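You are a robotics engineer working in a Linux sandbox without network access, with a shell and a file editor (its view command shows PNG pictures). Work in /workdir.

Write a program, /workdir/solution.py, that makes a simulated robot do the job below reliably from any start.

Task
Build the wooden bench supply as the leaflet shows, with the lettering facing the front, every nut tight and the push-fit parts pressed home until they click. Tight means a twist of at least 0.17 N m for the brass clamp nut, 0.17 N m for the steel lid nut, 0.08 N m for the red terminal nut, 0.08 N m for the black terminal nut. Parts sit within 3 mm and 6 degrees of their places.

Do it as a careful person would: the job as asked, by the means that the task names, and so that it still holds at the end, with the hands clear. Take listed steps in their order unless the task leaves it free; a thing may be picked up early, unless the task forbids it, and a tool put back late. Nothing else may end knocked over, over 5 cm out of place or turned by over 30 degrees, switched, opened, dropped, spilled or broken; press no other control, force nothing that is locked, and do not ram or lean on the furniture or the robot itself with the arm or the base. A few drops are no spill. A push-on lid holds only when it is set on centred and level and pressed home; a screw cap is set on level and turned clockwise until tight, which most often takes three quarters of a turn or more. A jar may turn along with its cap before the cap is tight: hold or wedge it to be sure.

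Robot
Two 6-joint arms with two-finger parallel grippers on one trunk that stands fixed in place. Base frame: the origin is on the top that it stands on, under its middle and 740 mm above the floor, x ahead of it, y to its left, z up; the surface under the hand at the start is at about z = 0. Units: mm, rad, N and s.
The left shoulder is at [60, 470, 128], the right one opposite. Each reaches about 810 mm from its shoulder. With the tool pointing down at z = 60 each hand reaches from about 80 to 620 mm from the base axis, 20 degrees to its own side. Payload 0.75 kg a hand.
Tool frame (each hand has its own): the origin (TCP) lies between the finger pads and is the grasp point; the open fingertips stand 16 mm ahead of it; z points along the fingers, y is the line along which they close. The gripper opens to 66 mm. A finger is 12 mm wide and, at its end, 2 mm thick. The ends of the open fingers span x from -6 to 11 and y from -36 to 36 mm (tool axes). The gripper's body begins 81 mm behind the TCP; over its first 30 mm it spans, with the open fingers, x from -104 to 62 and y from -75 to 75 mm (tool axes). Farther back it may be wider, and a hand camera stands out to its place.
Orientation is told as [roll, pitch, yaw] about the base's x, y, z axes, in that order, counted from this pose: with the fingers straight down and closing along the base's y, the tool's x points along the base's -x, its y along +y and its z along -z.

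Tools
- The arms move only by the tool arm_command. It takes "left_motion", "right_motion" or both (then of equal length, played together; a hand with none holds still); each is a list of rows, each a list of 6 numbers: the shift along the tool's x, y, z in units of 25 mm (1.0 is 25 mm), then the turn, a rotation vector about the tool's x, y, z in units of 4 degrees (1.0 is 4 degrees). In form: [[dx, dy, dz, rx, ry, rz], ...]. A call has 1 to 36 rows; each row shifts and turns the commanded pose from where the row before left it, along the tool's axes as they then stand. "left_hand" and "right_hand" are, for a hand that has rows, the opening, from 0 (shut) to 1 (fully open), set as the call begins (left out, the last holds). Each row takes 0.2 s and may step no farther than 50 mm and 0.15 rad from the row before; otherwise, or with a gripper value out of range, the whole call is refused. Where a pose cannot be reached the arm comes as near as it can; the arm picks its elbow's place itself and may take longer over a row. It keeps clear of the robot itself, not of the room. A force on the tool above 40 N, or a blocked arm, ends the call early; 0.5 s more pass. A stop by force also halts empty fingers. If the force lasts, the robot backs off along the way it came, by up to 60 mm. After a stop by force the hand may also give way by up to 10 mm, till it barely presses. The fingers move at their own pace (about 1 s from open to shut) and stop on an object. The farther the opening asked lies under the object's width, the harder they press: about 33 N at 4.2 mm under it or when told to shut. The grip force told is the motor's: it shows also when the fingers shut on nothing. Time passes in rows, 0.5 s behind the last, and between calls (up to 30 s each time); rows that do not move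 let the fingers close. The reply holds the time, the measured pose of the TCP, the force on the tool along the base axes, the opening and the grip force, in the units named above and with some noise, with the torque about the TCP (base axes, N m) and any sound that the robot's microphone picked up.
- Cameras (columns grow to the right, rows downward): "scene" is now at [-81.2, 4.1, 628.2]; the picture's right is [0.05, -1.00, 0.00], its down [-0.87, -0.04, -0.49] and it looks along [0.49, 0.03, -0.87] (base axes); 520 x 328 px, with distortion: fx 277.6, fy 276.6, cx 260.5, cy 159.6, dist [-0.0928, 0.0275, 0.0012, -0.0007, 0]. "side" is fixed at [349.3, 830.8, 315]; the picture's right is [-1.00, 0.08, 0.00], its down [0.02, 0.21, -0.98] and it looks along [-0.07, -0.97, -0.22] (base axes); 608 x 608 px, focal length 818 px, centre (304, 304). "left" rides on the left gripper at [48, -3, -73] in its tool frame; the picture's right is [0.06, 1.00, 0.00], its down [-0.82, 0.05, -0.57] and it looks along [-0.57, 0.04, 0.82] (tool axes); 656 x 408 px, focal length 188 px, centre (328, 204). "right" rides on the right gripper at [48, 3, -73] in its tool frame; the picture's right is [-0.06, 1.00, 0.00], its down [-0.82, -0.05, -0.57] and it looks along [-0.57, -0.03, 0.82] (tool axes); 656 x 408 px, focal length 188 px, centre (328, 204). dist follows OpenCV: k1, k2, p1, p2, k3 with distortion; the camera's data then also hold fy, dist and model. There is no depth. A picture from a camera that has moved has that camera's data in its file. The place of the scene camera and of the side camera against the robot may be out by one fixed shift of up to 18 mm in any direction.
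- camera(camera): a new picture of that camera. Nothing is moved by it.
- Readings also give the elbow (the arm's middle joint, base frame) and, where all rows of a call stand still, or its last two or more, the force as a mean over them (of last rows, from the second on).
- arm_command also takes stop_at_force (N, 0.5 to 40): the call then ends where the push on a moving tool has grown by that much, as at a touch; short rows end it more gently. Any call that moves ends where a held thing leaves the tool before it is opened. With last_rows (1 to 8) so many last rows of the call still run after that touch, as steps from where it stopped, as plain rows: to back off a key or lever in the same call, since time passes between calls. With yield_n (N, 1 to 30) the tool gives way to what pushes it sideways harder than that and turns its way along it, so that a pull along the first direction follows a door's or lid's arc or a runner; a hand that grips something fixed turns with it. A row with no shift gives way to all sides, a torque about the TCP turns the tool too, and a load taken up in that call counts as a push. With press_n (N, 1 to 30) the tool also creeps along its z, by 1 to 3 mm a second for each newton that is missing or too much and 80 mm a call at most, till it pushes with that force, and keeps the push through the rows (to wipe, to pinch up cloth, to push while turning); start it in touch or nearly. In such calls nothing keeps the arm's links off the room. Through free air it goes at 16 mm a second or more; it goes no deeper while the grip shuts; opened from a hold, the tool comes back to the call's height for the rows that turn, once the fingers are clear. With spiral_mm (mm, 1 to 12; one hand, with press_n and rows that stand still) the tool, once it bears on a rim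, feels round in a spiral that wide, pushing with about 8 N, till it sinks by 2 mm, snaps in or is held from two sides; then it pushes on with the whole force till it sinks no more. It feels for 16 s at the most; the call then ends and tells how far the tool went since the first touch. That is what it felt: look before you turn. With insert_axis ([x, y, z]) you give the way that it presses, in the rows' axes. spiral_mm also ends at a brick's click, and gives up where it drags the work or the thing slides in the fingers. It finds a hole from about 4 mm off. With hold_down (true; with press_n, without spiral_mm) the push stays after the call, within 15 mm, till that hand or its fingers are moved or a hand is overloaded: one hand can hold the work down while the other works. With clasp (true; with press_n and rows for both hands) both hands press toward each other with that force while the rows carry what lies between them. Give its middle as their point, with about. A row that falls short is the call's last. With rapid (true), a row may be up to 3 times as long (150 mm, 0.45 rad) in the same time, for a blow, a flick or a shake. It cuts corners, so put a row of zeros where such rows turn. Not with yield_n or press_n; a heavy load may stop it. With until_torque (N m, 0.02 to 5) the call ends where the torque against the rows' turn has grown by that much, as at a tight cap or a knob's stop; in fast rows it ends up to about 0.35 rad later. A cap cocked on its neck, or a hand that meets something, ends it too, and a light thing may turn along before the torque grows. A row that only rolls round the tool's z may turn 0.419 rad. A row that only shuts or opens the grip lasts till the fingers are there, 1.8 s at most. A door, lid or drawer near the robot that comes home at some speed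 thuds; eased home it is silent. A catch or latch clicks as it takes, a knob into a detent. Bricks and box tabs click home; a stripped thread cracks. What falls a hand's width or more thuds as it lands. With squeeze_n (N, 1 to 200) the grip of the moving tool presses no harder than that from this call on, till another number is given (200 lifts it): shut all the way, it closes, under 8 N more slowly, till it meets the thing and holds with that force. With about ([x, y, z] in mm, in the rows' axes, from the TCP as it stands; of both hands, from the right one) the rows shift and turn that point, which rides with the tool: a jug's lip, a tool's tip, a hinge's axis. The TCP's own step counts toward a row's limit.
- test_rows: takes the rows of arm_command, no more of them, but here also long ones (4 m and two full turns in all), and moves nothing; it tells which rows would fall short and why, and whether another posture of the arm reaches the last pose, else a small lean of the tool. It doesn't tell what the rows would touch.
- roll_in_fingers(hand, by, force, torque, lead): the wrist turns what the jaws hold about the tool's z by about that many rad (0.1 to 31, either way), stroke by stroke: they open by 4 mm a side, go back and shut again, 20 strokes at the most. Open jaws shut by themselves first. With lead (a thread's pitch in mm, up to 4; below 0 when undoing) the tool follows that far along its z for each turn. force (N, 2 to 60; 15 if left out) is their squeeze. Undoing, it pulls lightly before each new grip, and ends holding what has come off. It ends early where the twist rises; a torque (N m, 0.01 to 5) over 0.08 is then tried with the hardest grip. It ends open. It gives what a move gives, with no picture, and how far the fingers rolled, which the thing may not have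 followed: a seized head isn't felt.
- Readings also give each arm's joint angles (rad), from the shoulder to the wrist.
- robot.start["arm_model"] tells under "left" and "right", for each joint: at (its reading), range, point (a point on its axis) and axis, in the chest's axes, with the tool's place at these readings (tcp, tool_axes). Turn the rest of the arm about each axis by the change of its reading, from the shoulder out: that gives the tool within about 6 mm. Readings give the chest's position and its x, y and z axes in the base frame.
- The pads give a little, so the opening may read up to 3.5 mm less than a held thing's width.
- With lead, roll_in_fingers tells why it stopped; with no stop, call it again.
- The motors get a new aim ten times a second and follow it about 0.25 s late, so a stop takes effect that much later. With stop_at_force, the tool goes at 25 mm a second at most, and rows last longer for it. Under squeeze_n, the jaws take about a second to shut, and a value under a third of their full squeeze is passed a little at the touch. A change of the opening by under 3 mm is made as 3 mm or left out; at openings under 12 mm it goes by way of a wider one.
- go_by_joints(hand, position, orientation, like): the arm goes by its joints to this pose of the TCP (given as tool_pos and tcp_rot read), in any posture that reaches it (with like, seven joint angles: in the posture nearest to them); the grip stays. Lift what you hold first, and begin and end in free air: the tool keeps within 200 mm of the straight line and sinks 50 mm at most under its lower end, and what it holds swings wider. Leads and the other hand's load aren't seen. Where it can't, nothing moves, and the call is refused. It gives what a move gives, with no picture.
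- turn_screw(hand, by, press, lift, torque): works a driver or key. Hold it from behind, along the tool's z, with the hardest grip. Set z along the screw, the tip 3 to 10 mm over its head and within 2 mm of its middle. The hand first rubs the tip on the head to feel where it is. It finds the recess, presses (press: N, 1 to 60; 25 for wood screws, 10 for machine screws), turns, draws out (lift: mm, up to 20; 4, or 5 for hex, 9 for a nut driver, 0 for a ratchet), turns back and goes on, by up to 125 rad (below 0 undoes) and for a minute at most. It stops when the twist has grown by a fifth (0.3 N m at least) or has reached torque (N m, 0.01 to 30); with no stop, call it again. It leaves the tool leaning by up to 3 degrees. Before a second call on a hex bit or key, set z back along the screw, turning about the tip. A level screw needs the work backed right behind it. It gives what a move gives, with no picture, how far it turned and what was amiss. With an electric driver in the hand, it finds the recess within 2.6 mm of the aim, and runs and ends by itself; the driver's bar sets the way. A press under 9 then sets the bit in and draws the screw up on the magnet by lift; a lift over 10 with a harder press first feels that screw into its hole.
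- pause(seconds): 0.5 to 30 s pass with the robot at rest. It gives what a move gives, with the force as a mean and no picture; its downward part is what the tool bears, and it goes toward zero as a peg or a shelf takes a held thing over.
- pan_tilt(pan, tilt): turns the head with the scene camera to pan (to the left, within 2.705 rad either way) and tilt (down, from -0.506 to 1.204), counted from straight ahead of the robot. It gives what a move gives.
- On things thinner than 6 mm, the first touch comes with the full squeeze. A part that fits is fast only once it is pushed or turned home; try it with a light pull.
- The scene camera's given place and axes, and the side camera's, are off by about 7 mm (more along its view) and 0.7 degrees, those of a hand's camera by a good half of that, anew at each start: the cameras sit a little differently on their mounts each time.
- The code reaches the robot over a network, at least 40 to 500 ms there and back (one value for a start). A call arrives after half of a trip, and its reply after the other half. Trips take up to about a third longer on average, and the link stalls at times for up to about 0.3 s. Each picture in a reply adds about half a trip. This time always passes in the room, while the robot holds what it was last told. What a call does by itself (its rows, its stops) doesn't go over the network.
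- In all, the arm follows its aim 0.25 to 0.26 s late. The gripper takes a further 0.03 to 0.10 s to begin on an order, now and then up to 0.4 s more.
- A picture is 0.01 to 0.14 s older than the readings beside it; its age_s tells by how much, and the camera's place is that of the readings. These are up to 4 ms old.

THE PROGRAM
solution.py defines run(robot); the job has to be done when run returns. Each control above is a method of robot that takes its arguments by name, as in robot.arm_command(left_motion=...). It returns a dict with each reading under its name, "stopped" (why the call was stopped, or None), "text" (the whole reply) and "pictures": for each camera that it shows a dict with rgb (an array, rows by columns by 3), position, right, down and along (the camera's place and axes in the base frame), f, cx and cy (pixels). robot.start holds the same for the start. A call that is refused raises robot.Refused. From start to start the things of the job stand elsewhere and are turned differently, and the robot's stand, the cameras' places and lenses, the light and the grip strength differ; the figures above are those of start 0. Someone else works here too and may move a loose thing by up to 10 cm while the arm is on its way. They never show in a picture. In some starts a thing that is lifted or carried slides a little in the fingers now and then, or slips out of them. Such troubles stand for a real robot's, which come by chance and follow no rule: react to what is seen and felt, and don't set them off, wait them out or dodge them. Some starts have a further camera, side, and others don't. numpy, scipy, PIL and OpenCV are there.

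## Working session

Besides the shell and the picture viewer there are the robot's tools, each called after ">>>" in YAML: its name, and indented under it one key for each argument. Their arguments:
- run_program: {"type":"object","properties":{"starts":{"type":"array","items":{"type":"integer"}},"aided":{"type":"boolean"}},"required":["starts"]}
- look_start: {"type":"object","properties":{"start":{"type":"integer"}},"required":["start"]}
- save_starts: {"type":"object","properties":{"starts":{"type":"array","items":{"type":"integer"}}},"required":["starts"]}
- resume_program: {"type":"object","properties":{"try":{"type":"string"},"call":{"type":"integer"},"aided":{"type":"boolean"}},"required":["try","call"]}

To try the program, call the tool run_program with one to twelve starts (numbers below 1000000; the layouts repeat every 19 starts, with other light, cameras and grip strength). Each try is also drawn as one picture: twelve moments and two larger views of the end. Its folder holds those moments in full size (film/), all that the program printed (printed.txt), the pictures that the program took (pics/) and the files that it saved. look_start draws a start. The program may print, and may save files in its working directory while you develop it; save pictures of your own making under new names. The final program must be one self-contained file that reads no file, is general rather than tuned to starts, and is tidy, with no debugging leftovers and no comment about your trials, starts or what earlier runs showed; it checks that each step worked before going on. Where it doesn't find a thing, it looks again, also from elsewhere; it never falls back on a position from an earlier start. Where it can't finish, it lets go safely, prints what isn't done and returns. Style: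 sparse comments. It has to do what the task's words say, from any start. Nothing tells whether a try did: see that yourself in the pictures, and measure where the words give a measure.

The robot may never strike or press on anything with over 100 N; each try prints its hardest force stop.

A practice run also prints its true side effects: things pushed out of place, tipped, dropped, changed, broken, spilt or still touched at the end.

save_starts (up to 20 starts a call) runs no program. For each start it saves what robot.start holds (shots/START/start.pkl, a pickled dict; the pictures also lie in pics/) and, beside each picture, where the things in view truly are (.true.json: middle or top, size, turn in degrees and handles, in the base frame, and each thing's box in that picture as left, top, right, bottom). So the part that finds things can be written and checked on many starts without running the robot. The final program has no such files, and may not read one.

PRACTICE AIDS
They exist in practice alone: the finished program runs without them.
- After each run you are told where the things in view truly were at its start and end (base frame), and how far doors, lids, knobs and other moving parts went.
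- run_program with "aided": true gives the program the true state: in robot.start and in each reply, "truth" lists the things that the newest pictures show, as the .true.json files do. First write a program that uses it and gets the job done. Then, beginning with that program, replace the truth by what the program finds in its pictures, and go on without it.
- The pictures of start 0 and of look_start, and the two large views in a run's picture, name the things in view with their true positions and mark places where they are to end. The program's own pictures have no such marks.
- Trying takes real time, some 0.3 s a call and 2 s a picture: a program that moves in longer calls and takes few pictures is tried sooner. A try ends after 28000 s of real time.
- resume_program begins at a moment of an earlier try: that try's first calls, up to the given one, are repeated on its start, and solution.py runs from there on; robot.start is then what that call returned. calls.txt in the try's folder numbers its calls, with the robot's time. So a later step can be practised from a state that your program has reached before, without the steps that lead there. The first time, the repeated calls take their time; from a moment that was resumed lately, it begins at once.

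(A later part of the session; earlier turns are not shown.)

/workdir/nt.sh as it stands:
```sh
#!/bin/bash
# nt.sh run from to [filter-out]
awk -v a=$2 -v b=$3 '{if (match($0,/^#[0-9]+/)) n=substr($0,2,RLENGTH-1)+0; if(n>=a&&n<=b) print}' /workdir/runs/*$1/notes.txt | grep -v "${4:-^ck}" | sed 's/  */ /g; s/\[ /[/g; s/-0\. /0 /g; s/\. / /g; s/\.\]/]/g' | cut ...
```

>>> run_program:
  starts: [173,174,175,176,177,179,181,183,185,186,187,188]
  aided: true

```text
start 173: the program ran to its end; ended at 2988 s after 1710 calls; force stops 1, the hardest at 43 N; side effects: none; picture: runs/042_start173/film.png
truly, at the start (base frame, mm): plywood supply case middle [335.0, -59.0, 46.0], turned -89.0 degrees; ring transformer middle [138.0, -23.0, 15.0], turned -125.0 degrees; steel clamp disc middle [273.0, 171.0, 18.0], turned -90.0 degrees; green regulator board middle [379.0, 262.0, 8.0], turned 98.0 degrees; cream front panel middle [483.0, 144.0, 36.0], turned -90.0 degrees; black back panel middle [528.0, 144.0, 36.0], turned -90.0 degrees; plywood supply lid middle [439.0, -286.0, 17.0], turned 134.0 degrees; brass clamp nut middle [321.0, 53.0, 8.0], turned -92.0 degrees; blue smoothing capacitor middle [220.0, 227.0, 11.0], turned 53.0 degrees; finned heat sink middle [416.0, 58.0, 9.0], turned 179.0 degrees; steel lid nut middle [469.0, -116.0, 8.0], turned 95.0 degrees; steel lid nut middle [494.0, -26.0, 8.0], turned 37.0 degrees; black panel voltmeter middle [138.0, -154.0, 12.0], turned 170.0 degrees; red rocker switch middle [84.0, -257.0, 8.0], turned 71.0 degrees; blue charging outlet middle [155.0, -213.0, 8.0], turned -60.0 degrees; white voltage knob middle [525.0, -109.0, 9.0], turned -29.0 degrees
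truly, at the end (base frame, mm): plywood supply case middle [320.0, -90.0, 46.0], turned -94.0 degrees; ring transformer middle [361.0, -93.0, 28.0], turned -148.0 degrees; steel clamp disc middle [362.0, -93.0, 45.0], turned -119.0 degrees; green regulator board middle [284.0, -88.0, 28.0], turned -94.0 degrees; cream front panel middle [241.0, -85.0, 42.0], turned -94.0 degrees; black back panel middle [399.0, -96.0, 42.0], turned -94.0 degrees; plywood supply lid middle [319.0, -91.0, 89.0], turned -94.0 degrees; brass clamp nut middle [362.0, -93.0, 55.0], turned -60.0 degrees; blue smoothing capacitor middle [286.0, -66.0, 35.0], turned -91.0 degrees; finned heat sink middle [283.0, -112.0, 35.0], turned -94.0 degrees; steel lid nut middle [385.0, -41.0, 86.0], turned -120.0 degrees; steel lid nut middle [378.0, -148.0, 86.0], turned 6.0 degrees; black panel voltmeter middle [309.0, -55.0, 76.0], turned -93.0 degrees; red rocker switch middle [304.0, -134.0, 78.0], turned -93.0 degrees; blue charging outlet middle [100.0, 62.0, 12.0], turned -68.0 degrees; white voltage knob middle [258.0, -132.0, 89.0], turned -18.0 degrees
#1207 outlet Trouble 
end 4768 s #1710 ['outlet']

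start 174: the program ran to its end; ended at 2620 s after 1572 calls; force stops 0; side effects: none; picture: runs/042_start174/film.png
truly, at the start (base frame, mm): plywood supply case middle [335.0, 50.0, 46.0], turned -85.0 degrees; ring transformer middle [188.0, 87.0, 15.0], turned -100.0 degrees; steel clamp disc middle [277.0, 308.0, 18.0], turned -92.0 degrees; green regulator board middle [177.0, 235.0, 8.0], turned -12.0 degrees; cream front panel middle [486.0, 273.0, 36.0], turned -92.0 degrees; black back panel middle [531.0, 272.0, 36.0], turned -92.0 degrees; plywood supply lid middle [399.0, -144.0, 17.0], turned -91.0 degrees; brass clamp nut middle [297.0, 169.0, 8.0], turned -73.0 degrees; blue smoothing capacitor middle [443.0, 207.0, 15.0], turned -26.0 degrees; finned heat sink middle [208.0, 170.0, 9.0], turned -89.0 degrees; steel lid nut middle [463.0, 124.0, 8.0], turned -54.0 degrees; steel lid nut middle [485.0, 0.0, 8.0], turned -89.0 degrees; black panel voltmeter middle [269.0, -382.0, 12.0], turned 164.0 degrees; red rocker switch middle [246.0, -128.0, 8.0], turned -122.0 degrees; blue charging outlet middle [264.0, -264.0, 8.0], turned -74.0 degrees; white voltage knob middle [362.0, -305.0, 9.0], turned 52.0 degrees
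truly, at the end (base frame, mm): plywood supply case middle [326.0, 31.0, 46.0], turned -89.0 degrees; ring transformer middle [368.0, 32.0, 28.0], turned -55.0 degrees; steel clamp disc middle [368.0, 32.0, 45.0], turned -131.0 degrees; green regulator board middle [291.0, 30.0, 28.0], turned -89.0 degrees; cream front panel middle [247.0, 29.0, 42.0], turned -89.0 degrees; black back panel middle [405.0, 32.0, 42.0], turned -89.0 degrees; plywood supply lid middle [327.0, 31.0, 89.0], turned -89.0 degrees; brass clamp nut middle [368.0, 32.0, 55.0], turned 66.0 degrees; blue smoothing capacitor middle [290.0, 52.0, 35.0], turned -89.0 degrees; finned heat sink middle [291.0, 6.0, 35.0], turned -89.0 degrees; steel lid nut middle [387.0, 86.0, 86.0], turned 37.0 degrees; steel lid nut middle [389.0, -22.0, 86.0], turned 69.0 degrees; black panel voltmeter middle [314.0, 67.0, 76.0], turned -89.0 degrees; red rocker switch middle [316.0, -13.0, 78.0], turned -89.0 degrees; blue charging outlet middle [315.0, 23.0, 77.0], turned 91.0 degrees; white voltage knob middle [270.0, -14.0, 89.0], turned 82.0 degrees
end 4300 s #1572 []

start 175: the program ran to its end; ended at 2639 s after 1478 calls; force stops 0; side effects: none; picture: runs/042_start175/film.png
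truly, at the start (base frame, mm): plywood supply case middle [331.0, -64.0, 46.0], turned -92.0 degrees; ring transformer middle [151.0, -17.0, 15.0], turned -96.0 degrees; steel clamp disc middle [273.0, 171.0, 18.0], turned -90.0 degrees; green regulator board middle [486.0, -106.0, 18.0], turned 67.0 degrees; cream front panel middle [483.0, 143.0, 36.0], turned -90.0 degrees; black back panel middle [528.0, 143.0, 36.0], turned -90.0 degrees; plywood supply lid middle [440.0, -276.0, 17.0], turned -179.0 degrees; brass clamp nut middle [385.0, 55.0, 8.0], turned -99.0 degrees; blue smoothing capacitor middle [180.0, 191.0, 11.0], turned 143.0 degrees; finned heat sink middle [266.0, 250.0, 9.0], turned 165.0 degrees; steel lid nut middle [480.0, 5.0, 8.0], turned -13.0 degrees; steel lid nut middle [462.0, -134.0, 8.0], turned -162.0 degrees; black panel voltmeter middle [93.0, -309.0, 12.0], turned 26.0 degrees; red rocker switch middle [227.0, -468.0, 8.0], turned -69.0 degrees; blue charging outlet middle [197.0, -162.0, 8.0], turned -141.0 degrees; white voltage knob middle [186.0, -228.0, 9.0], turned 73.0 degrees
truly, at the end (base frame, mm): plywood supply case middle [314.0, -69.0, 46.0], turned -94.0 degrees; ring transformer middle [356.0, -73.0, 28.0], turned -115.0 degrees; steel clamp disc middle [357.0, -73.0, 45.0], turned -132.0 degrees; green regulator board middle [279.0, -67.0, 28.0], turned -94.0 degrees; cream front panel middle [236.0, -63.0, 42.0], turned -94.0 degrees; black back panel middle [393.0, -76.0, 42.0], turned -94.0 degrees; plywood supply lid middle [314.0, -70.0, 89.0], turned -94.0 degrees; brass clamp nut middle [356.0, -73.0, 55.0], turned 89.0 degrees; blue smoothing capacitor middle [280.0, -45.0, 35.0], turned -94.0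 degrees; finned heat sink middle [277.0, -91.0, 35.0], turned -94.0 degrees; steel lid nut middle [380.0, -20.0, 86.0], turned -6.0 degrees; steel lid nut middle [372.0, -128.0, 86.0], turned -53.0 degrees; black panel voltmeter middle [305.0, -33.0, 76.0], turned -94.0 degrees; red rocker switch middle [299.0, -113.0, 78.0], turned -94.0 degrees; blue charging outlet middle [302.0, -77.0, 77.0], turned -94.0 degrees; white voltage knob middle [253.0, -109.0, 89.0], turned 68.0 degrees
end 4249 s #1478 []

start 176: the program ran to its end; ended at 2752 s after 1539 calls; force stops 0; side effects: none; picture: runs/042_start176/film.png
truly, at the start (base frame, mm): plywood supply case middle [266.0, -36.0, 46.0], turned -88.0 degrees; ring transformer middle [121.0, 315.0, 15.0], turned -114.0 degrees; steel clamp disc middle [235.0, 213.0, 18.0], turned -91.0 degrees; green regulator board middle [125.0, 198.0, 8.0], turned -2.0 degrees; cream front panel middle [445.0, 181.0, 36.0], turned -91.0 degrees; black back panel middle [490.0, 180.0, 36.0], turned -91.0 degrees; plywood supply lid middle [396.0, -236.0, 17.0], turned -91.0 degrees; brass clamp nut middle [345.0, 82.0, 8.0], turned -170.0 degrees; blue smoothing capacitor middle [483.0, -25.0, 11.0], turned -45.0 degrees; finned heat sink middle [387.0, 287.0, 9.0], turned 76.0 degrees; steel lid nut middle [458.0, 61.0, 8.0], turned 24.0 degrees; steel lid nut middle [434.0, -91.0, 8.0], turned 120.0 degrees; black panel voltmeter middle [160.0, -356.0, 12.0], turned 1.0 degrees; red rocker switch middle [132.0, -79.0, 8.0], turned -154.0 degrees; blue charging outlet middle [256.0, -358.0, 8.0], turned 1.0 degrees; white voltage knob middle [426.0, 15.0, 9.0], turned -159.0 degrees
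truly, at the end (base frame, mm): plywood supply case middle [262.0, -34.0, 46.0], turned -89.0 degrees; ring transformer middle [304.0, -33.0, 28.0], turned 141.0 degrees; steel clamp disc middle [305.0, -33.0, 45.0], turned -93.0 degrees; green regulator board middle [226.0, -35.0, 28.0], turned -90.0 degrees; cream front panel middle [183.0, -35.0, 42.0], turned -90.0 degrees; black back panel middle [341.0, -33.0, 42.0], turned -89.0 degrees; plywood supply lid middle [262.0, -34.0, 89.0], turned -89.0 degrees; brass clamp nut middle [304.0, -34.0, 55.0], turned -1.0 degrees; blue smoothing capacitor middle [226.0, -13.0, 35.0], turned -91.0 degrees; finned heat sink middle [226.0, -59.0, 35.0], turned -89.0 degrees; steel lid nut middle [325.0, -87.0, 86.0], turned 11.0 degrees; steel lid nut middle [324.0, 21.0, 86.0], turned -75.0 degrees; black panel voltmeter middle [250.0, 2.0, 76.0], turned -89.0 degrees; red rocker switch middle [251.0, -78.0, 78.0], turned -89.0 degrees; blue charging outlet middle [228.0, -443.0, 8.0], turned 10.0 degrees; white voltage knob middle [205.0, -79.0, 89.0], turned 172.0 degrees
#1119 outlet Trouble 
end 4574 s #1539 ['outlet']

start 177: the program ran to its end; ended at 2828 s after 1527 calls; force stops 0; side effects: none; picture: runs/042_start177/film.png
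truly, at the start (base frame, mm): plywood supply case middle [355.0, -65.0, 46.0], turned -95.0 degrees; ring transformer middle [182.0, 78.0, 15.0], turned -131.0 degrees; steel clamp disc middle [268.0, 190.0, 18.0], turned -91.0 degrees; green regulator board middle [424.0, 268.0, 11.0], turned -97.0 degrees; cream front panel middle [478.0, 159.0, 36.0], turned -91.0 degrees; black back panel middle [523.0, 158.0, 36.0], turned -91.0 degrees; plywood supply lid middle [385.0, -293.0, 17.0], turned -179.0 degrees; brass clamp nut middle [229.0, -16.0, 8.0], turned -72.0 degrees; blue smoothing capacitor middle [293.0, 259.0, 11.0], turned -127.0 degrees; finned heat sink middle [273.0, 104.0, 9.0], turned -40.0 degrees; steel lid nut middle [484.0, -79.0, 8.0], turned 9.0 degrees; steel lid nut middle [531.0, -51.0, 8.0], turned -76.0 degrees; black panel voltmeter middle [148.0, -199.0, 12.0], turned 113.0 degrees; red rocker switch middle [437.0, -441.0, 8.0], turned 96.0 degrees; blue charging outlet middle [239.0, -245.0, 8.0], turned -151.0 degrees; white voltage knob middle [89.0, -215.0, 9.0], turned 84.0 degrees
truly, at the end (base frame, mm): plywood supply case middle [332.0, -90.0, 46.0], turned -102.0 degrees; ring transformer middle [373.0, -100.0, 28.0], turned -157.0 degrees; steel clamp disc middle [374.0, -99.0, 45.0], turned 109.0 degrees; green regulator board middle [296.0, -84.0, 28.0], turned -102.0 degrees; cream front panel middle [254.0, -74.0, 42.0], turned -102.0 degrees; black back panel middle [409.0, -107.0, 42.0], turned 78.0 degrees; plywood supply lid middle [332.0, -91.0, 89.0], turned -101.0 degrees; brass clamp nut middle [373.0, -99.0, 55.0], turned -98.0 degrees; blue smoothing capacitor middle [301.0, -62.0, 35.0], turned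 -102.0 degrees; finned heat sink middle [291.0, -107.0, 35.0], turned -103.0 degrees; steel lid nut middle [382.0, -156.0, 86.0], turned 132.0 degrees; steel lid nut middle [403.0, -50.0, 86.0], turned 91.0 degrees; black panel voltmeter middle [328.0, -53.0, 76.0], turned -101.0 degrees; red rocker switch middle [312.0, -132.0, 78.0], turned -102.0 degrees; blue charging outlet middle [319.0, -96.0, 77.0], turned -101.0 degrees; white voltage knob middle [267.0, -123.0, 89.0], turned 72.0 degrees
end 4444 s #1527 []

start 179: the program ran to its end; ended at 2251 s after 1399 calls; force stops 0; side effects: none; picture: runs/042_start179/film.png
truly, at the start (base frame, mm): plywood supply case middle [190.0, -74.0, 46.0], turned 90.0 degrees; ring transformer middle [109.0, 58.0, 15.0], turned -107.0 degrees; steel clamp disc middle [203.0, 164.0, 18.0], turned -89.0 degrees; green regulator board middle [325.0, 120.0, 24.0], turned 155.0 degrees; cream front panel middle [413.0, 141.0, 36.0], turned -89.0 degrees; black back panel middle [458.0, 142.0, 36.0], turned -89.0 degrees; plywood supply lid middle [372.0, -378.0, 17.0], turned 164.0 degrees; brass clamp nut middle [276.0, 33.0, 8.0], turned -116.0 degrees; blue smoothing capacitor middle [551.0, 118.0, 11.0], turned 32.0 degrees; finned heat sink middle [218.0, 265.0, 9.0], turned 122.0 degrees; steel lid nut middle [346.0, -92.0, 8.0], turned 100.0 degrees; steel lid nut middle [427.0, -154.0, 8.0], turned 115.0 degrees; black panel voltmeter middle [231.0, -440.0, 12.0], turned 20.0 degrees; red rocker switch middle [253.0, -232.0, 8.0], turned 82.0 degrees; blue charging outlet middle [106.0, -325.0, 8.0], turned -74.0 degrees; white voltage knob middle [34.0, -273.0, 9.0], turned -63.0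 degrees
truly, at the end (base frame, mm): plywood supply case middle [187.0, -71.0, 46.0], turned 84.0 degrees; ring transformer middle [146.0, -68.0, 28.0], turned -132.0 degrees; steel clamp disc middle [145.0, -67.0, 45.0], turned -118.0 degrees; green regulator board middle [223.0, -75.0, 28.0], turned 84.0 degrees; cream front panel middle [266.0, -79.0, 42.0], turned 84.0 degrees; black back panel middle [109.0, -64.0, 42.0], turned -96.0 degrees; plywood supply lid middle [188.0, -70.0, 89.0], turned 85.0 degrees; brass clamp nut middle [146.0, -67.0, 55.0], turned 31.0 degrees; blue smoothing capacitor middle [221.0, -97.0, 35.0], turned 84.0 degrees; finned heat sink middle [226.0, -51.0, 35.0], turned 84.0 degrees; steel lid nut middle [120.0, -119.0, 86.0], turned -105.0 degrees; steel lid nut middle [131.0, -12.0, 86.0], turned -83.0 degrees; black panel voltmeter middle [197.0, -107.0, 76.0], turned 85.0 degrees; red rocker switch middle [203.0, -27.0, 78.0], turned 85.0 degrees; blue charging outlet middle [200.0, -63.0, 77.0], turned -95.0 degrees; white voltage knob middle [249.0, -31.0, 89.0], turned -83.0 degrees
end 3890 s #1399 []

start 181: the program ran to its end; ended at 2878 s after 1731 calls; force stops 0; side effects: none; picture: runs/042_start181/film.png
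truly, at the start (base frame, mm): plywood supply case middle [295.0, -56.0, 46.0], turned -97.0 degrees; ring transformer middle [230.0, 90.0, 15.0], turned -85.0 degrees; steel clamp disc middle [273.0, 171.0, 18.0], turned -90.0 degrees; green regulator board middle [599.0, 181.0, 8.0], turned 110.0 degrees; cream front panel middle [483.0, 144.0, 36.0], turned -90.0 degrees; black back panel middle [528.0, 144.0, 36.0], turned -90.0 degrees; plywood supply lid middle [411.0, -384.0, 17.0], turned 13.0 degrees; brass clamp nut middle [446.0, 18.0, 8.0], turned -82.0 degrees; blue smoothing capacitor middle [195.0, 233.0, 11.0], turned -38.0 degrees; finned heat sink middle [482.0, 251.0, 9.0], turned -35.0 degrees; steel lid nut middle [507.0, 34.0, 8.0], turned 66.0 degrees; steel lid nut middle [454.0, -214.0, 8.0], turned -163.0 degrees; black panel voltmeter middle [512.0, -94.0, 12.0], turned -14.0 degrees; red rocker switch middle [179.0, -315.0, 8.0], turned -7.0 degrees; blue charging outlet middle [343.0, -232.0, 8.0], turned 48.0 degrees; white voltage knob middle [284.0, -210.0, 9.0], turned -128.0 degrees
truly, at the end (base frame, mm): plywood supply case middle [286.0, -65.0, 46.0], turned -103.0 degrees; ring transformer middle [328.0, -74.0, 28.0], turned -92.0 degrees; steel clamp disc middle [327.0, -74.0, 45.0], turned -110.0 degrees; green regulator board middle [251.0, -57.0, 28.0], turned -103.0 degrees; cream front panel middle [209.0, -47.0, 42.0], turned -103.0 degrees; black back panel middle [363.0, -83.0, 42.0], turned -103.0 degrees; plywood supply lid middle [287.0, -65.0, 89.0], turned -103.0 degrees; brass clamp nut middle [327.0, -74.0, 55.0], turned 20.0 degrees; blue smoothing capacitor middle [256.0, -36.0, 35.0], turned -103.0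 degrees; steel lid nut middle [359.0, -26.0, 85.0], turned -67.0 degrees; steel lid nut middle [334.0, -132.0, 86.0], turned -49.0 degrees; black panel voltmeter middle [283.0, -27.0, 76.0], turned -103.0 degrees; red rocker switch middle [265.0, -105.0, 78.0], turned -103.0 degrees; blue charging outlet middle [273.0, -70.0, 77.0], turned -103.0 degrees; white voltage knob middle [220.0, -95.0, 89.0], turned -112.0 degrees; red terminal nut middle [241.0, -5.0, 91.0], turned 98.0 degrees
end 4886 s #1731 []

start 183: the program ran to its end; ended at 2928 s after 1674 calls; force stops 0; side effects: none; picture: runs/042_start183/film.png
truly, at the start (base frame, mm): plywood supply case middle [355.0, 52.0, 46.0], turned -95.0 degrees; ring transformer middle [215.0, 128.0, 15.0], turned -78.0 degrees; steel clamp disc middle [272.0, 311.0, 18.0], turned -90.0 degrees; green regulator board middle [175.0, 240.0, 8.0], turned 118.0 degrees; cream front panel middle [482.0, 282.0, 36.0], turned -90.0 degrees; black back panel middle [527.0, 282.0, 36.0], turned -90.0 degrees; plywood supply lid middle [397.0, -172.0, 17.0], turned -86.0 degrees; brass clamp nut middle [286.0, 176.0, 8.0], turned -108.0 degrees; blue smoothing capacitor middle [622.0, 215.0, 11.0], turned 120.0 degrees; finned heat sink middle [593.0, 279.0, 9.0], turned 32.0 degrees; steel lid nut middle [487.0, 88.0, 8.0], turned -67.0 degrees; steel lid nut middle [514.0, -16.0, 8.0], turned 62.0 degrees; black panel voltmeter middle [123.0, -283.0, 12.0], turned 179.0 degrees; red rocker switch middle [480.0, -307.0, 8.0], turned -128.0 degrees; blue charging outlet middle [327.0, -294.0, 8.0], turned 77.0 degrees; white voltage knob middle [81.0, -128.0, 9.0], turned 51.0 degrees
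truly, at the end (base frame, mm): plywood supply case middle [345.0, 37.0, 46.0], turned -109.0 degrees; ring transformer middle [385.0, 23.0, 28.0], turned -97.0 degrees; steel clamp disc middle [385.0, 24.0, 45.0], turned -114.0 degrees; green regulator board middle [311.0, 48.0, 28.0], turned -109.0 degrees; cream front panel middle [270.0, 62.0, 42.0], turned -109.0 degrees; black back panel middle [420.0, 12.0, 42.0], turned -108.0 degrees; plywood supply lid middle [345.0, 36.0, 89.0], turned -108.0 degrees; brass clamp nut middle [385.0, 23.0, 55.0], turned 53.0 degrees; blue smoothing capacitor middle [318.0, 69.0, 35.0], turned -112.0 degrees; finned heat sink middle [303.0, 25.0, 35.0], turned -109.0 degrees; steel lid nut middle [421.0, 68.0, 86.0], turned 48.0 degrees; steel lid nut middle [387.0, -34.0, 86.0], turned -149.0 degrees; black panel voltmeter middle [345.0, 74.0, 76.0], turned -108.0 degrees; red rocker switch middle [320.0, -2.0, 78.0], turned -108.0 degrees; blue charging outlet middle [332.0, 32.0, 77.0], turned 71.0 degrees; white voltage knob middle [277.0, 13.0, 89.0], turned 33.0 degrees
end 4630 s #1674 []

start 185: the program ran to its end; ended at 3088 s after 1551 calls; force stops 0; side effects: none; picture: runs/042_start185/film.png
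truly, at the start (base frame, mm): plywood supply case middle [319.0, -47.0, 46.0], turned -89.0 degrees; ring transformer middle [92.0, 66.0, 15.0], turned 101.0 degrees; steel clamp disc middle [278.0, 173.0, 18.0], turned -88.0 degrees; green regulator board middle [366.0, 157.0, 24.0], turned 171.0 degrees; cream front panel middle [489.0, 153.0, 36.0], turned -88.0 degrees; black back panel middle [534.0, 155.0, 36.0], turned -88.0 degrees; plywood supply lid middle [415.0, -243.0, 17.0], turned 96.0 degrees; brass clamp nut middle [320.0, 57.0, 8.0], turned -89.0 degrees; blue smoothing capacitor middle [331.0, 247.0, 11.0], turned 72.0 degrees; finned heat sink middle [507.0, -22.0, 9.0], turned 132.0 degrees; steel lid nut middle [447.0, -23.0, 8.0], turned -66.0 degrees; steel lid nut middle [496.0, -111.0, 8.0], turned 19.0 degrees; black panel voltmeter middle [444.0, -387.0, 12.0], turned 152.0 degrees; red rocker switch middle [177.0, -116.0, 8.0], turned 163.0 degrees; blue charging outlet middle [257.0, -192.0, 8.0], turned -30.0 degrees; white voltage knob middle [220.0, -431.0, 9.0], turned -85.0 degrees
truly, at the end (base frame, mm): plywood supply case middle [301.0, -33.0, 46.0], turned -92.0 degrees; ring transformer middle [343.0, -35.0, 28.0], turned 84.0 degrees; steel clamp disc middle [343.0, -34.0, 45.0], turned -96.0 degrees; green regulator board middle [265.0, -33.0, 28.0], turned -92.0 degrees; cream front panel middle [222.0, -31.0, 42.0], turned -92.0 degrees; black back panel middle [380.0, -36.0, 42.0], turned -92.0 degrees; plywood supply lid middle [301.0, -35.0, 89.0], turned -91.0 degrees; brass clamp nut middle [343.0, -35.0, 55.0], turned -89.0 degrees; blue smoothing capacitor middle [266.0, -11.0, 35.0], turned -92.0 degrees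; finned heat sink middle [264.0, -57.0, 35.0], turned -92.0 degrees; steel lid nut middle [361.0, -90.0, 86.0], turned 86.0 degrees; steel lid nut middle [365.0, 18.0, 86.0], turned -104.0 degrees; black panel voltmeter middle [290.0, 2.0, 76.0], turned -91.0 degrees; red rocker switch middle [288.0, -78.0, 78.0], turned -91.0 degrees; blue charging outlet middle [289.0, -42.0, 77.0], turned -91.0 degrees; white voltage knob middle [242.0, -77.0, 89.0], turned -41.0 degrees
end 4991 s #1551 []

start 186: the program ran to its end; ended at 2469 s after 1453 calls; force stops 0; side effects: none; picture: runs/042_start186/film.png
truly, at the start (base frame, mm): plywood supply case middle [312.0, 49.0, 46.0], turned -96.0 degrees; ring transformer middle [168.0, 66.0, 15.0], turned -78.0 degrees; steel clamp disc middle [289.0, 277.0, 18.0], turned -87.0 degrees; green regulator board middle [292.0, 350.0, 8.0], turned -21.0 degrees; cream front panel middle [500.0, 259.0, 36.0], turned -87.0 degrees; black back panel middle [545.0, 261.0, 36.0], turned -87.0 degrees; plywood supply lid middle [473.0, -217.0, 17.0], turned -92.0 degrees; brass clamp nut middle [348.0, 161.0, 8.0], turned -90.0 degrees; blue smoothing capacitor middle [386.0, 356.0, 11.0], turned 0.0 degrees; finned heat sink middle [184.0, 217.0, 9.0], turned 138.0 degrees; steel lid nut middle [452.0, 107.0, 8.0], turned 39.0 degrees; steel lid nut middle [442.0, -104.0, 8.0], turned 21.0 degrees; black panel voltmeter middle [233.0, -336.0, 12.0], turned 21.0 degrees; red rocker switch middle [299.0, -223.0, 8.0], turned -180.0 degrees; blue charging outlet middle [173.0, -14.0, 8.0], turned 120.0 degrees; white voltage knob middle [332.0, -146.0, 9.0], turned 87.0 degrees
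truly, at the end (base frame, mm): plywood supply case middle [317.0, 50.0, 46.0], turned -96.0 degrees; ring transformer middle [359.0, 45.0, 28.0], turned -70.0 degrees; steel clamp disc middle [358.0, 46.0, 45.0], turned -100.0 degrees; green regulator board middle [282.0, 54.0, 28.0], turned -96.0 degrees; cream front panel middle [239.0, 58.0, 42.0], turned -96.0 degrees; black back panel middle [396.0, 41.0, 42.0], turned 84.0 degrees; plywood supply lid middle [317.0, 48.0, 89.0], turned -96.0 degrees; brass clamp nut middle [359.0, 45.0, 55.0], turned 91.0 degrees; blue smoothing capacitor middle [284.0, 76.0, 35.0], turned -97.0 degrees; finned heat sink middle [279.0, 30.0, 35.0], turned -96.0 degrees; steel lid nut middle [373.0, -11.0, 86.0], turned -119.0 degrees; steel lid nut middle [385.0, 96.0, 86.0], turned -119.0 degrees; black panel voltmeter middle [309.0, 85.0, 76.0], turned -96.0 degrees; red rocker switch middle [301.0, 6.0, 78.0], turned -95.0 degrees; blue charging outlet middle [304.0, 41.0, 77.0], turned -95.0 degrees; white voltage knob middle [255.0, 10.0, 89.0], turned 110.0 degrees
end 4056 s #1453 []

start 187: the program ran to its end; ended at 2810 s after 1566 calls; force stops 0; side effects: none; picture: runs/042_start187/film.png
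truly, at the start (base frame, mm): plywood supply case middle [296.0, -12.0, 46.0], turned -88.0 degrees; ring transformer middle [148.0, 286.0, 15.0], turned -91.0 degrees; steel clamp disc middle [223.0, 221.0, 18.0], turned -90.0 degrees; green regulator board middle [553.0, 250.0, 8.0], turned 43.0 degrees; cream front panel middle [433.0, 193.0, 36.0], turned -90.0 degrees; black back panel middle [478.0, 193.0, 36.0], turned -90.0 degrees; plywood supply lid middle [384.0, -369.0, 17.0], turned -107.0 degrees; brass clamp nut middle [308.0, 103.0, 8.0], turned -83.0 degrees; blue smoothing capacitor middle [337.0, 175.0, 17.0], turned 70.0 degrees; finned heat sink middle [308.0, -143.0, 9.0], turned 106.0 degrees; steel lid nut middle [443.0, 28.0, 8.0], turned -139.0 degrees; steel lid nut middle [415.0, -27.0, 8.0], turned -109.0 degrees; black panel voltmeter middle [441.0, -123.0, 12.0], turned 162.0 degrees; red rocker switch middle [74.0, -68.0, 8.0], turned -76.0 degrees; blue charging outlet middle [134.0, -81.0, 8.0], turned -152.0 degrees; white voltage knob middle [306.0, -198.0, 9.0], turned -67.0 degrees
truly, at the end (base frame, mm): plywood supply case middle [299.0, -9.0, 46.0], turned -89.0 degrees; ring transformer middle [342.0, -9.0, 28.0], turned -85.0 degrees; steel clamp disc middle [341.0, -8.0, 45.0], turned -95.0 degrees; green regulator board middle [264.0, -11.0, 28.0], turned -89.0 degrees; cream front panel middle [220.0, -12.0, 42.0], turned -88.0 degrees; black back panel middle [378.0, -7.0, 42.0], turned -88.0 degrees; plywood supply lid middle [300.0, -9.0, 89.0], turned -88.0 degrees; brass clamp nut middle [341.0, -8.0, 55.0], turned 88.0 degrees; blue smoothing capacitor middle [263.0, 11.0, 35.0], turned -88.0 degrees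; steel lid nut middle [363.0, -62.0, 86.0], turned -81.0 degrees; steel lid nut middle [360.0, 46.0, 86.0], turned 135.0 degrees; black panel voltmeter middle [287.0, 27.0, 76.0], turned -88.0 degrees; red rocker switch middle [289.0, -53.0, 78.0], turned -88.0 degrees; blue charging outlet middle [288.0, -17.0, 77.0], turned -89.0 degrees; white voltage knob middle [243.0, -54.0, 89.0], turned -48.0 degrees; red terminal nut middle [240.0, 37.0, 91.0], turned 98.0 degrees
end 4923 s #1566 []

start 188: the program ran to its end; ended at 3084 s after 1681 calls; force stops 0; side effects: none; picture: runs/042_start188/film.png
truly, at the start (base frame, mm): plywood supply case middle [326.0, 30.0, 46.0], turned -81.0 degrees; ring transformer middle [218.0, 173.0, 15.0], turned -109.0 degrees; steel clamp disc middle [273.0, 271.0, 18.0], turned -90.0 degrees; green regulator board middle [329.0, 364.0, 8.0], turned 136.0 degrees; cream front panel middle [483.0, 244.0, 36.0], turned -90.0 degrees; black back panel middle [528.0, 244.0, 36.0], turned -90.0 degrees; plywood supply lid middle [443.0, -164.0, 17.0], turned -90.0 degrees; brass clamp nut middle [376.0, 149.0, 8.0], turned -88.0 degrees; blue smoothing capacitor middle [398.0, 322.0, 11.0], turned 95.0 degrees; finned heat sink middle [451.0, 230.0, 15.0], turned -5.0 degrees; steel lid nut middle [462.0, 109.0, 8.0], turned 24.0 degrees; steel lid nut middle [525.0, -16.0, 8.0], turned 62.0 degrees; black panel voltmeter middle [279.0, -326.0, 12.0], turned 149.0 degrees; red rocker switch middle [219.0, -162.0, 8.0], turned -31.0 degrees; blue charging outlet middle [529.0, 41.0, 8.0], turned -127.0 degrees; white voltage knob middle [112.0, -218.0, 9.0], turned 31.0 degrees
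truly, at the end (base frame, mm): plywood supply case middle [322.0, 9.0, 46.0], turned -76.0 degrees; ring transformer middle [363.0, 18.0, 28.0], turned -98.0 degrees; steel clamp disc middle [364.0, 20.0, 45.0], turned -90.0 degrees; green regulator board middle [288.0, 1.0, 28.0], turned -76.0 degrees; cream front panel middle [246.0, -10.0, 42.0], turned -76.0 degrees; black back panel middle [399.0, 28.0, 42.0], turned -76.0 degrees; plywood supply lid middle [322.0, 10.0, 89.0], turned -76.0 degrees; brass clamp nut middle [363.0, 19.0, 55.0], turned 75.0 degrees; blue smoothing capacitor middle [283.0, 22.0, 35.0], turned -75.0 degrees; finned heat sink middle [294.0, -22.0, 35.0], turned -76.0 degrees; steel lid nut middle [396.0, -28.0, 86.0], turned 15.0 degrees; steel lid nut middle [370.0, 76.0, 86.0], turned 80.0 degrees; black panel voltmeter middle [301.0, 42.0, 76.0], turned -76.0 degrees; red rocker switch middle [321.0, -36.0, 78.0], turned -76.0 degrees; blue charging outlet middle [312.0, -1.0, 77.0], turned -76.0 degrees; white voltage knob middle [276.0, -47.0, 89.0], turned 18.0 degrees
end 4929 s #1681 []
```

```bash
cd /workdir && for s in 173 174 175 176 177 179 181 183 185 186 187 188; do echo "== $s"; grep TROUBLE runs/042_start$s/sum.txt; done; grep -h "crack\|thud" runs/042*/said.txt; grep -h "red nut\|black nut" runs/042*/sum.txt | grep -v TROUB | cut -d' ' -f2- | tr '\n' ';'
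```

```text
== 173
#1120 outlet TROUBLE no grip was found for the outlet
#1134 outlet TROUBLE no grip was found for the outlet
#1148 outlet TROUBLE no grip was found for the outlet
#1162 outlet TROUBLE no grip was found for the outlet
#1176 outlet TROUBLE no grip was found for the outlet
#1190 outlet TROUBLE no grip was found for the outlet
#1204 outlet TROUBLE no grip was found for the outlet
#1285 switch TROUBLE the left arm met something
#1297 switch TROUBLE the hand did not get to the switch
#1309 switch TROUBLE the hand did not get to the switch
#1321 switch TROUBLE the hand did not get to the switch
#1336 switch TROUBLE the hand did not get to the switch
== 174
== 175
== 176
#990 outlet TROUBLE the hand did not get to the outlet
#1011 outlet TROUBLE the hand did not get to the outlet
#1032 outlet TROUBLE the hand did not get to the outlet
#1053 outlet TROUBLE the hand did not get to the outlet
#1074 outlet TROUBLE the hand did not get to the outlet
#1095 outlet TROUBLE the hand did not get to the outlet
#1116 outlet TROUBLE the hand did not get to the outlet
== 177
#238 brass nut TROUBLE the brass nut slipped out of the fingers
== 179
== 181
#887 lid nut TROUBLE the lid nut slipped out of the fingers
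#1026 lid nut TROUBLE the lid nut slipped out of the fingers
#1060 lid nut TROUBLE the lid nut slipped out of the fingers
#1132 lid nut TROUBLE the lid nut slipped out of the fingers
== 183
#993 lid nut TROUBLE the lid nut slipped out of the fingers
== 185
#462 heat sink TROUBLE the heat sink has slid in the fingers
== 186
== 187
== 188
#433 heat sink TROUBLE no grip was found for the heat sink
#538 capacitor TROUBLE no grip was found for the capacitor
#792 lid TROUBLE the lid slipped out of the fingers
red nut   580s stroke8;black nut   618s stroke9;red nut   608s stroke8;black nut   616s stroke8;red nut   668s fetch2 put_down1 stroke8;black nut   602s stroke8;red nut   611s stroke8;black nut   660s stroke8;red nut   788s fetch2 put_down1 stroke10;black nut   625s stroke8;red nut   499s stroke8;black nut   597s stroke8;red nut   680s probe2 stroke8;black nut   628s stroke8;red nut   632s stroke8;black nut   637s fetch2 put_down1 stroke8;red nut   604s stroke8;black nut   656s stroke8;red nut   559s fetch2 put_down1 stroke8;black nut   569s fetch2 put_down1 stroke8;red nut   579s stroke8;black nut   795s probe4 stroke9;red nut   728s stroke10;black nut   640s stroke8;
```

```bash
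cd /workdir && n=$(grep "lid nut" runs/042_start173/sum.txt | tail -1 | cut -d' ' -f1 | tr -d '#'); ./nt.sh 042_start173 $n 1207 "^ck\|track" | head -90; n=$(grep "lid nut" runs/042_start176/sum.txt | tail -1 | cut -d' ' -f1 | tr -d '#'); ./nt.sh 042_start176 $n 1119 "^ck\|track" | head -70
```

```text
#993 measure outlet False -0.23 [0 0 0 0 0 0]
#993 fetch outlet right False lean 40 
#1004 find done
#1009 measure outlet True 0.54 [0.1 -0.6 0.2 0 0 0.2]
#1023 hold 0.45 [0.4 0.1 0.3 0 3.8 0 ] 22.9
#1023 fetch outlet right True lean 25 [0.5 0.1 -0.1 0 3.5 0 ]
#1025 hold 0.38 [0.9 0.1 6.1 0 3 0.2] 22.9
#1026 ! the right wrist leant on something, up to 5 N
#1027 ! the right wrist leant on something, up to 9 N
#1028 ! the right wrist leant on something, up to 14 N
#1029 ! the right wrist leant on something, up to 13 N
#1030 ! the right wrist leant on something, up to 19 N
#1030 close_in(4) [-134.4 -207 -55.7 0.5 1 -27.7]
#1031 ! the right wrist leant on something, up to 29 N
#1031 dip 5.0 2 [-134.6 -206.8 -56.1] [0 3 9] the right wrist leant on something, up to 29 N
#1032 ! the right wrist leant on something, up to 29 N
#1033 ! the right wrist leant on something, up to 17 N
#1034 ! the right wrist leant on something, up to 18 N
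#1034 put_down done
#1039 measure outlet False -0.13 [0 0 0 0 0 0]
#1039 fetch outlet right False lean 0 
#1051 find done
#1057 measure voltmeter True 0.53 [0.6 -0.2 -0.9 0.5 -1.8 -0.9]
#1068 hold 0.58 [-0.2 -0.1 0.7 -0.1 1.4 0.1] 28.9
#1068 fetch voltmeter right True lean 2 [-1.1 -0.1 0 -0.1 1.3 0.1]
#1070 hold 0.59 [0 0 0 0 0.2 0 ] 28.9
#1073 close_in(2) [-129.3 -168.2 -61.5 1.1 0.2 172.9]
#1074 dip 5.0 2 [-127.6 -168.7 -62.5] [-1 -8 7] 
#1077 put_down done
#1082 measure outlet False -0.10 [0 0 0 0 0 0]
#1082 fetch outlet right False lean 2 
#1093 find done
#1098 measure red nut True 0.28 [0.4 -1.4 1.4 0 0 0 ]
#1110 hold 0.35 [-0.1 0.1 0.1 0 0.2 0 ] 15.9
#1110 fetch red nut right True lean 14 [-0.7 0.1 0.7 0 -0.1 0 ]
#1112 hold 0.67 [-3.3 0 0.2 0 -9.9 0 ] 15.9
#1116 close_in(3) [252.6 113.4 -83.7 0 -0.3 -57.7]
#1117 dip 5.0 2 [252.7 113.5 -83.7] [-4 -2 10] 
#1120 put_down done
#1120 TROUBLE no grip was found for the outlet
#1134 find done
#1134 TROUBLE no grip was found for the outlet
#1148 find done
#1148 TROUBLE no grip was found for the outlet
#1162 find done
#1162 TROUBLE no grip was found for the outlet
#1176 find done
#1176 TROUBLE no grip was found for the outlet
#1190 find done
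#1190 TROUBLE no grip was found for the outlet
#1204 find done
#1204 TROUBLE no grip was found for the outlet
#961 measure outlet False 0.17 [0 0 0 0 0 0]
#961 fetch outlet right False lean 40 
#972 find done
#977 measure outlet True 0.56 [-0.3 -0.2 -0.6 0 0 0.9]
#990 TROUBLE the hand did not get to the outlet
#998 measure outlet True 0.62 [0.3 0.3 -0.8 0.3 -0.1 -0.3]
#1011 TROUBLE the hand did not get to the outlet
#1019 measure outlet True 0.56 [-0.3 -0.3 0.9 -0.3 0.1 0.5]
#1032 TROUBLE the hand did not get to the outlet
#1040 measure outlet True 0.66 [0.1 0 -0.6 0.2 -0.1 -0.3]
#1053 TROUBLE the hand did not get to the outlet
#1061 measure outlet True 0.59 [0 0.1 0.7 -0.2 0.1 0.4]
#1074 TROUBLE the hand did not get to the outlet
#1082 measure outlet True 0.63 [-0.1 -0.1 -0.6 0.3 -0.1 -0.5]
#1095 TROUBLE the hand did not get to the outlet
#1103 measure outlet True 0.58 [-0.2 0.2 0.4 -0.2 0.1 0.4]
#1116 TROUBLE the hand did not get to the outlet
```

```bash
cd /workdir; ls; wc -l src/*; cat resume.txt 2>/dev/null
```

```text
__pycache__
an1.py
an2.py
an3.py
ba0.py
build.py
cal.py
cal0.py
cols.py
cols2.py
dall.sh
data.py
det.py
dev.py
e1.py
e10.py
e11.py
e2.py
e3.py
e4.py
e5.py
e6.py
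e7.py
e8.py
e9.py
ed.py
fing0.py
fing1.py
fitall.py
fitcase.py
fitcase2.py
geo.py
jl.py
lint.py
m_old.txt
mont.py
nt.sh
off.py
pall.sh
pic.py
pics
plan_all.py
plot.py
rc.py
rd.py
rd2.py
rec.py
res.sh
runs
shots
show.py
sk.py
solution.py
src
src_ctx10
src_ctx11
src_ctx12
src_ctx13
src_ctx5
src_ctx6
src_ctx7
src_ctx8
src_ctx9
src_old
start0
t.py
t2.py
tools_truth.py
tq.py
tq2.py
tq3.py
tq4.py
tq5.py
tq6.py
tq7.py
up.py
v
xdev.py
xlib.py
xskill.py
    82 src/a_base.py
    93 src/b_kin.py
   110 src/c_shape.py
   196 src/d_view.py
   152 src/e_models.py
   156 src/f_find.py
   239 src/g_arm.py
   113 src/h_calib.py
   148 src/i_kit.py
   112 src/j_world.py
   119 src/j_zfind.py
   264 src/k_plan.py
   326 src/l_hands.py
   260 src/m_seat.py
   130 src/n_job.py
  2500 total
```

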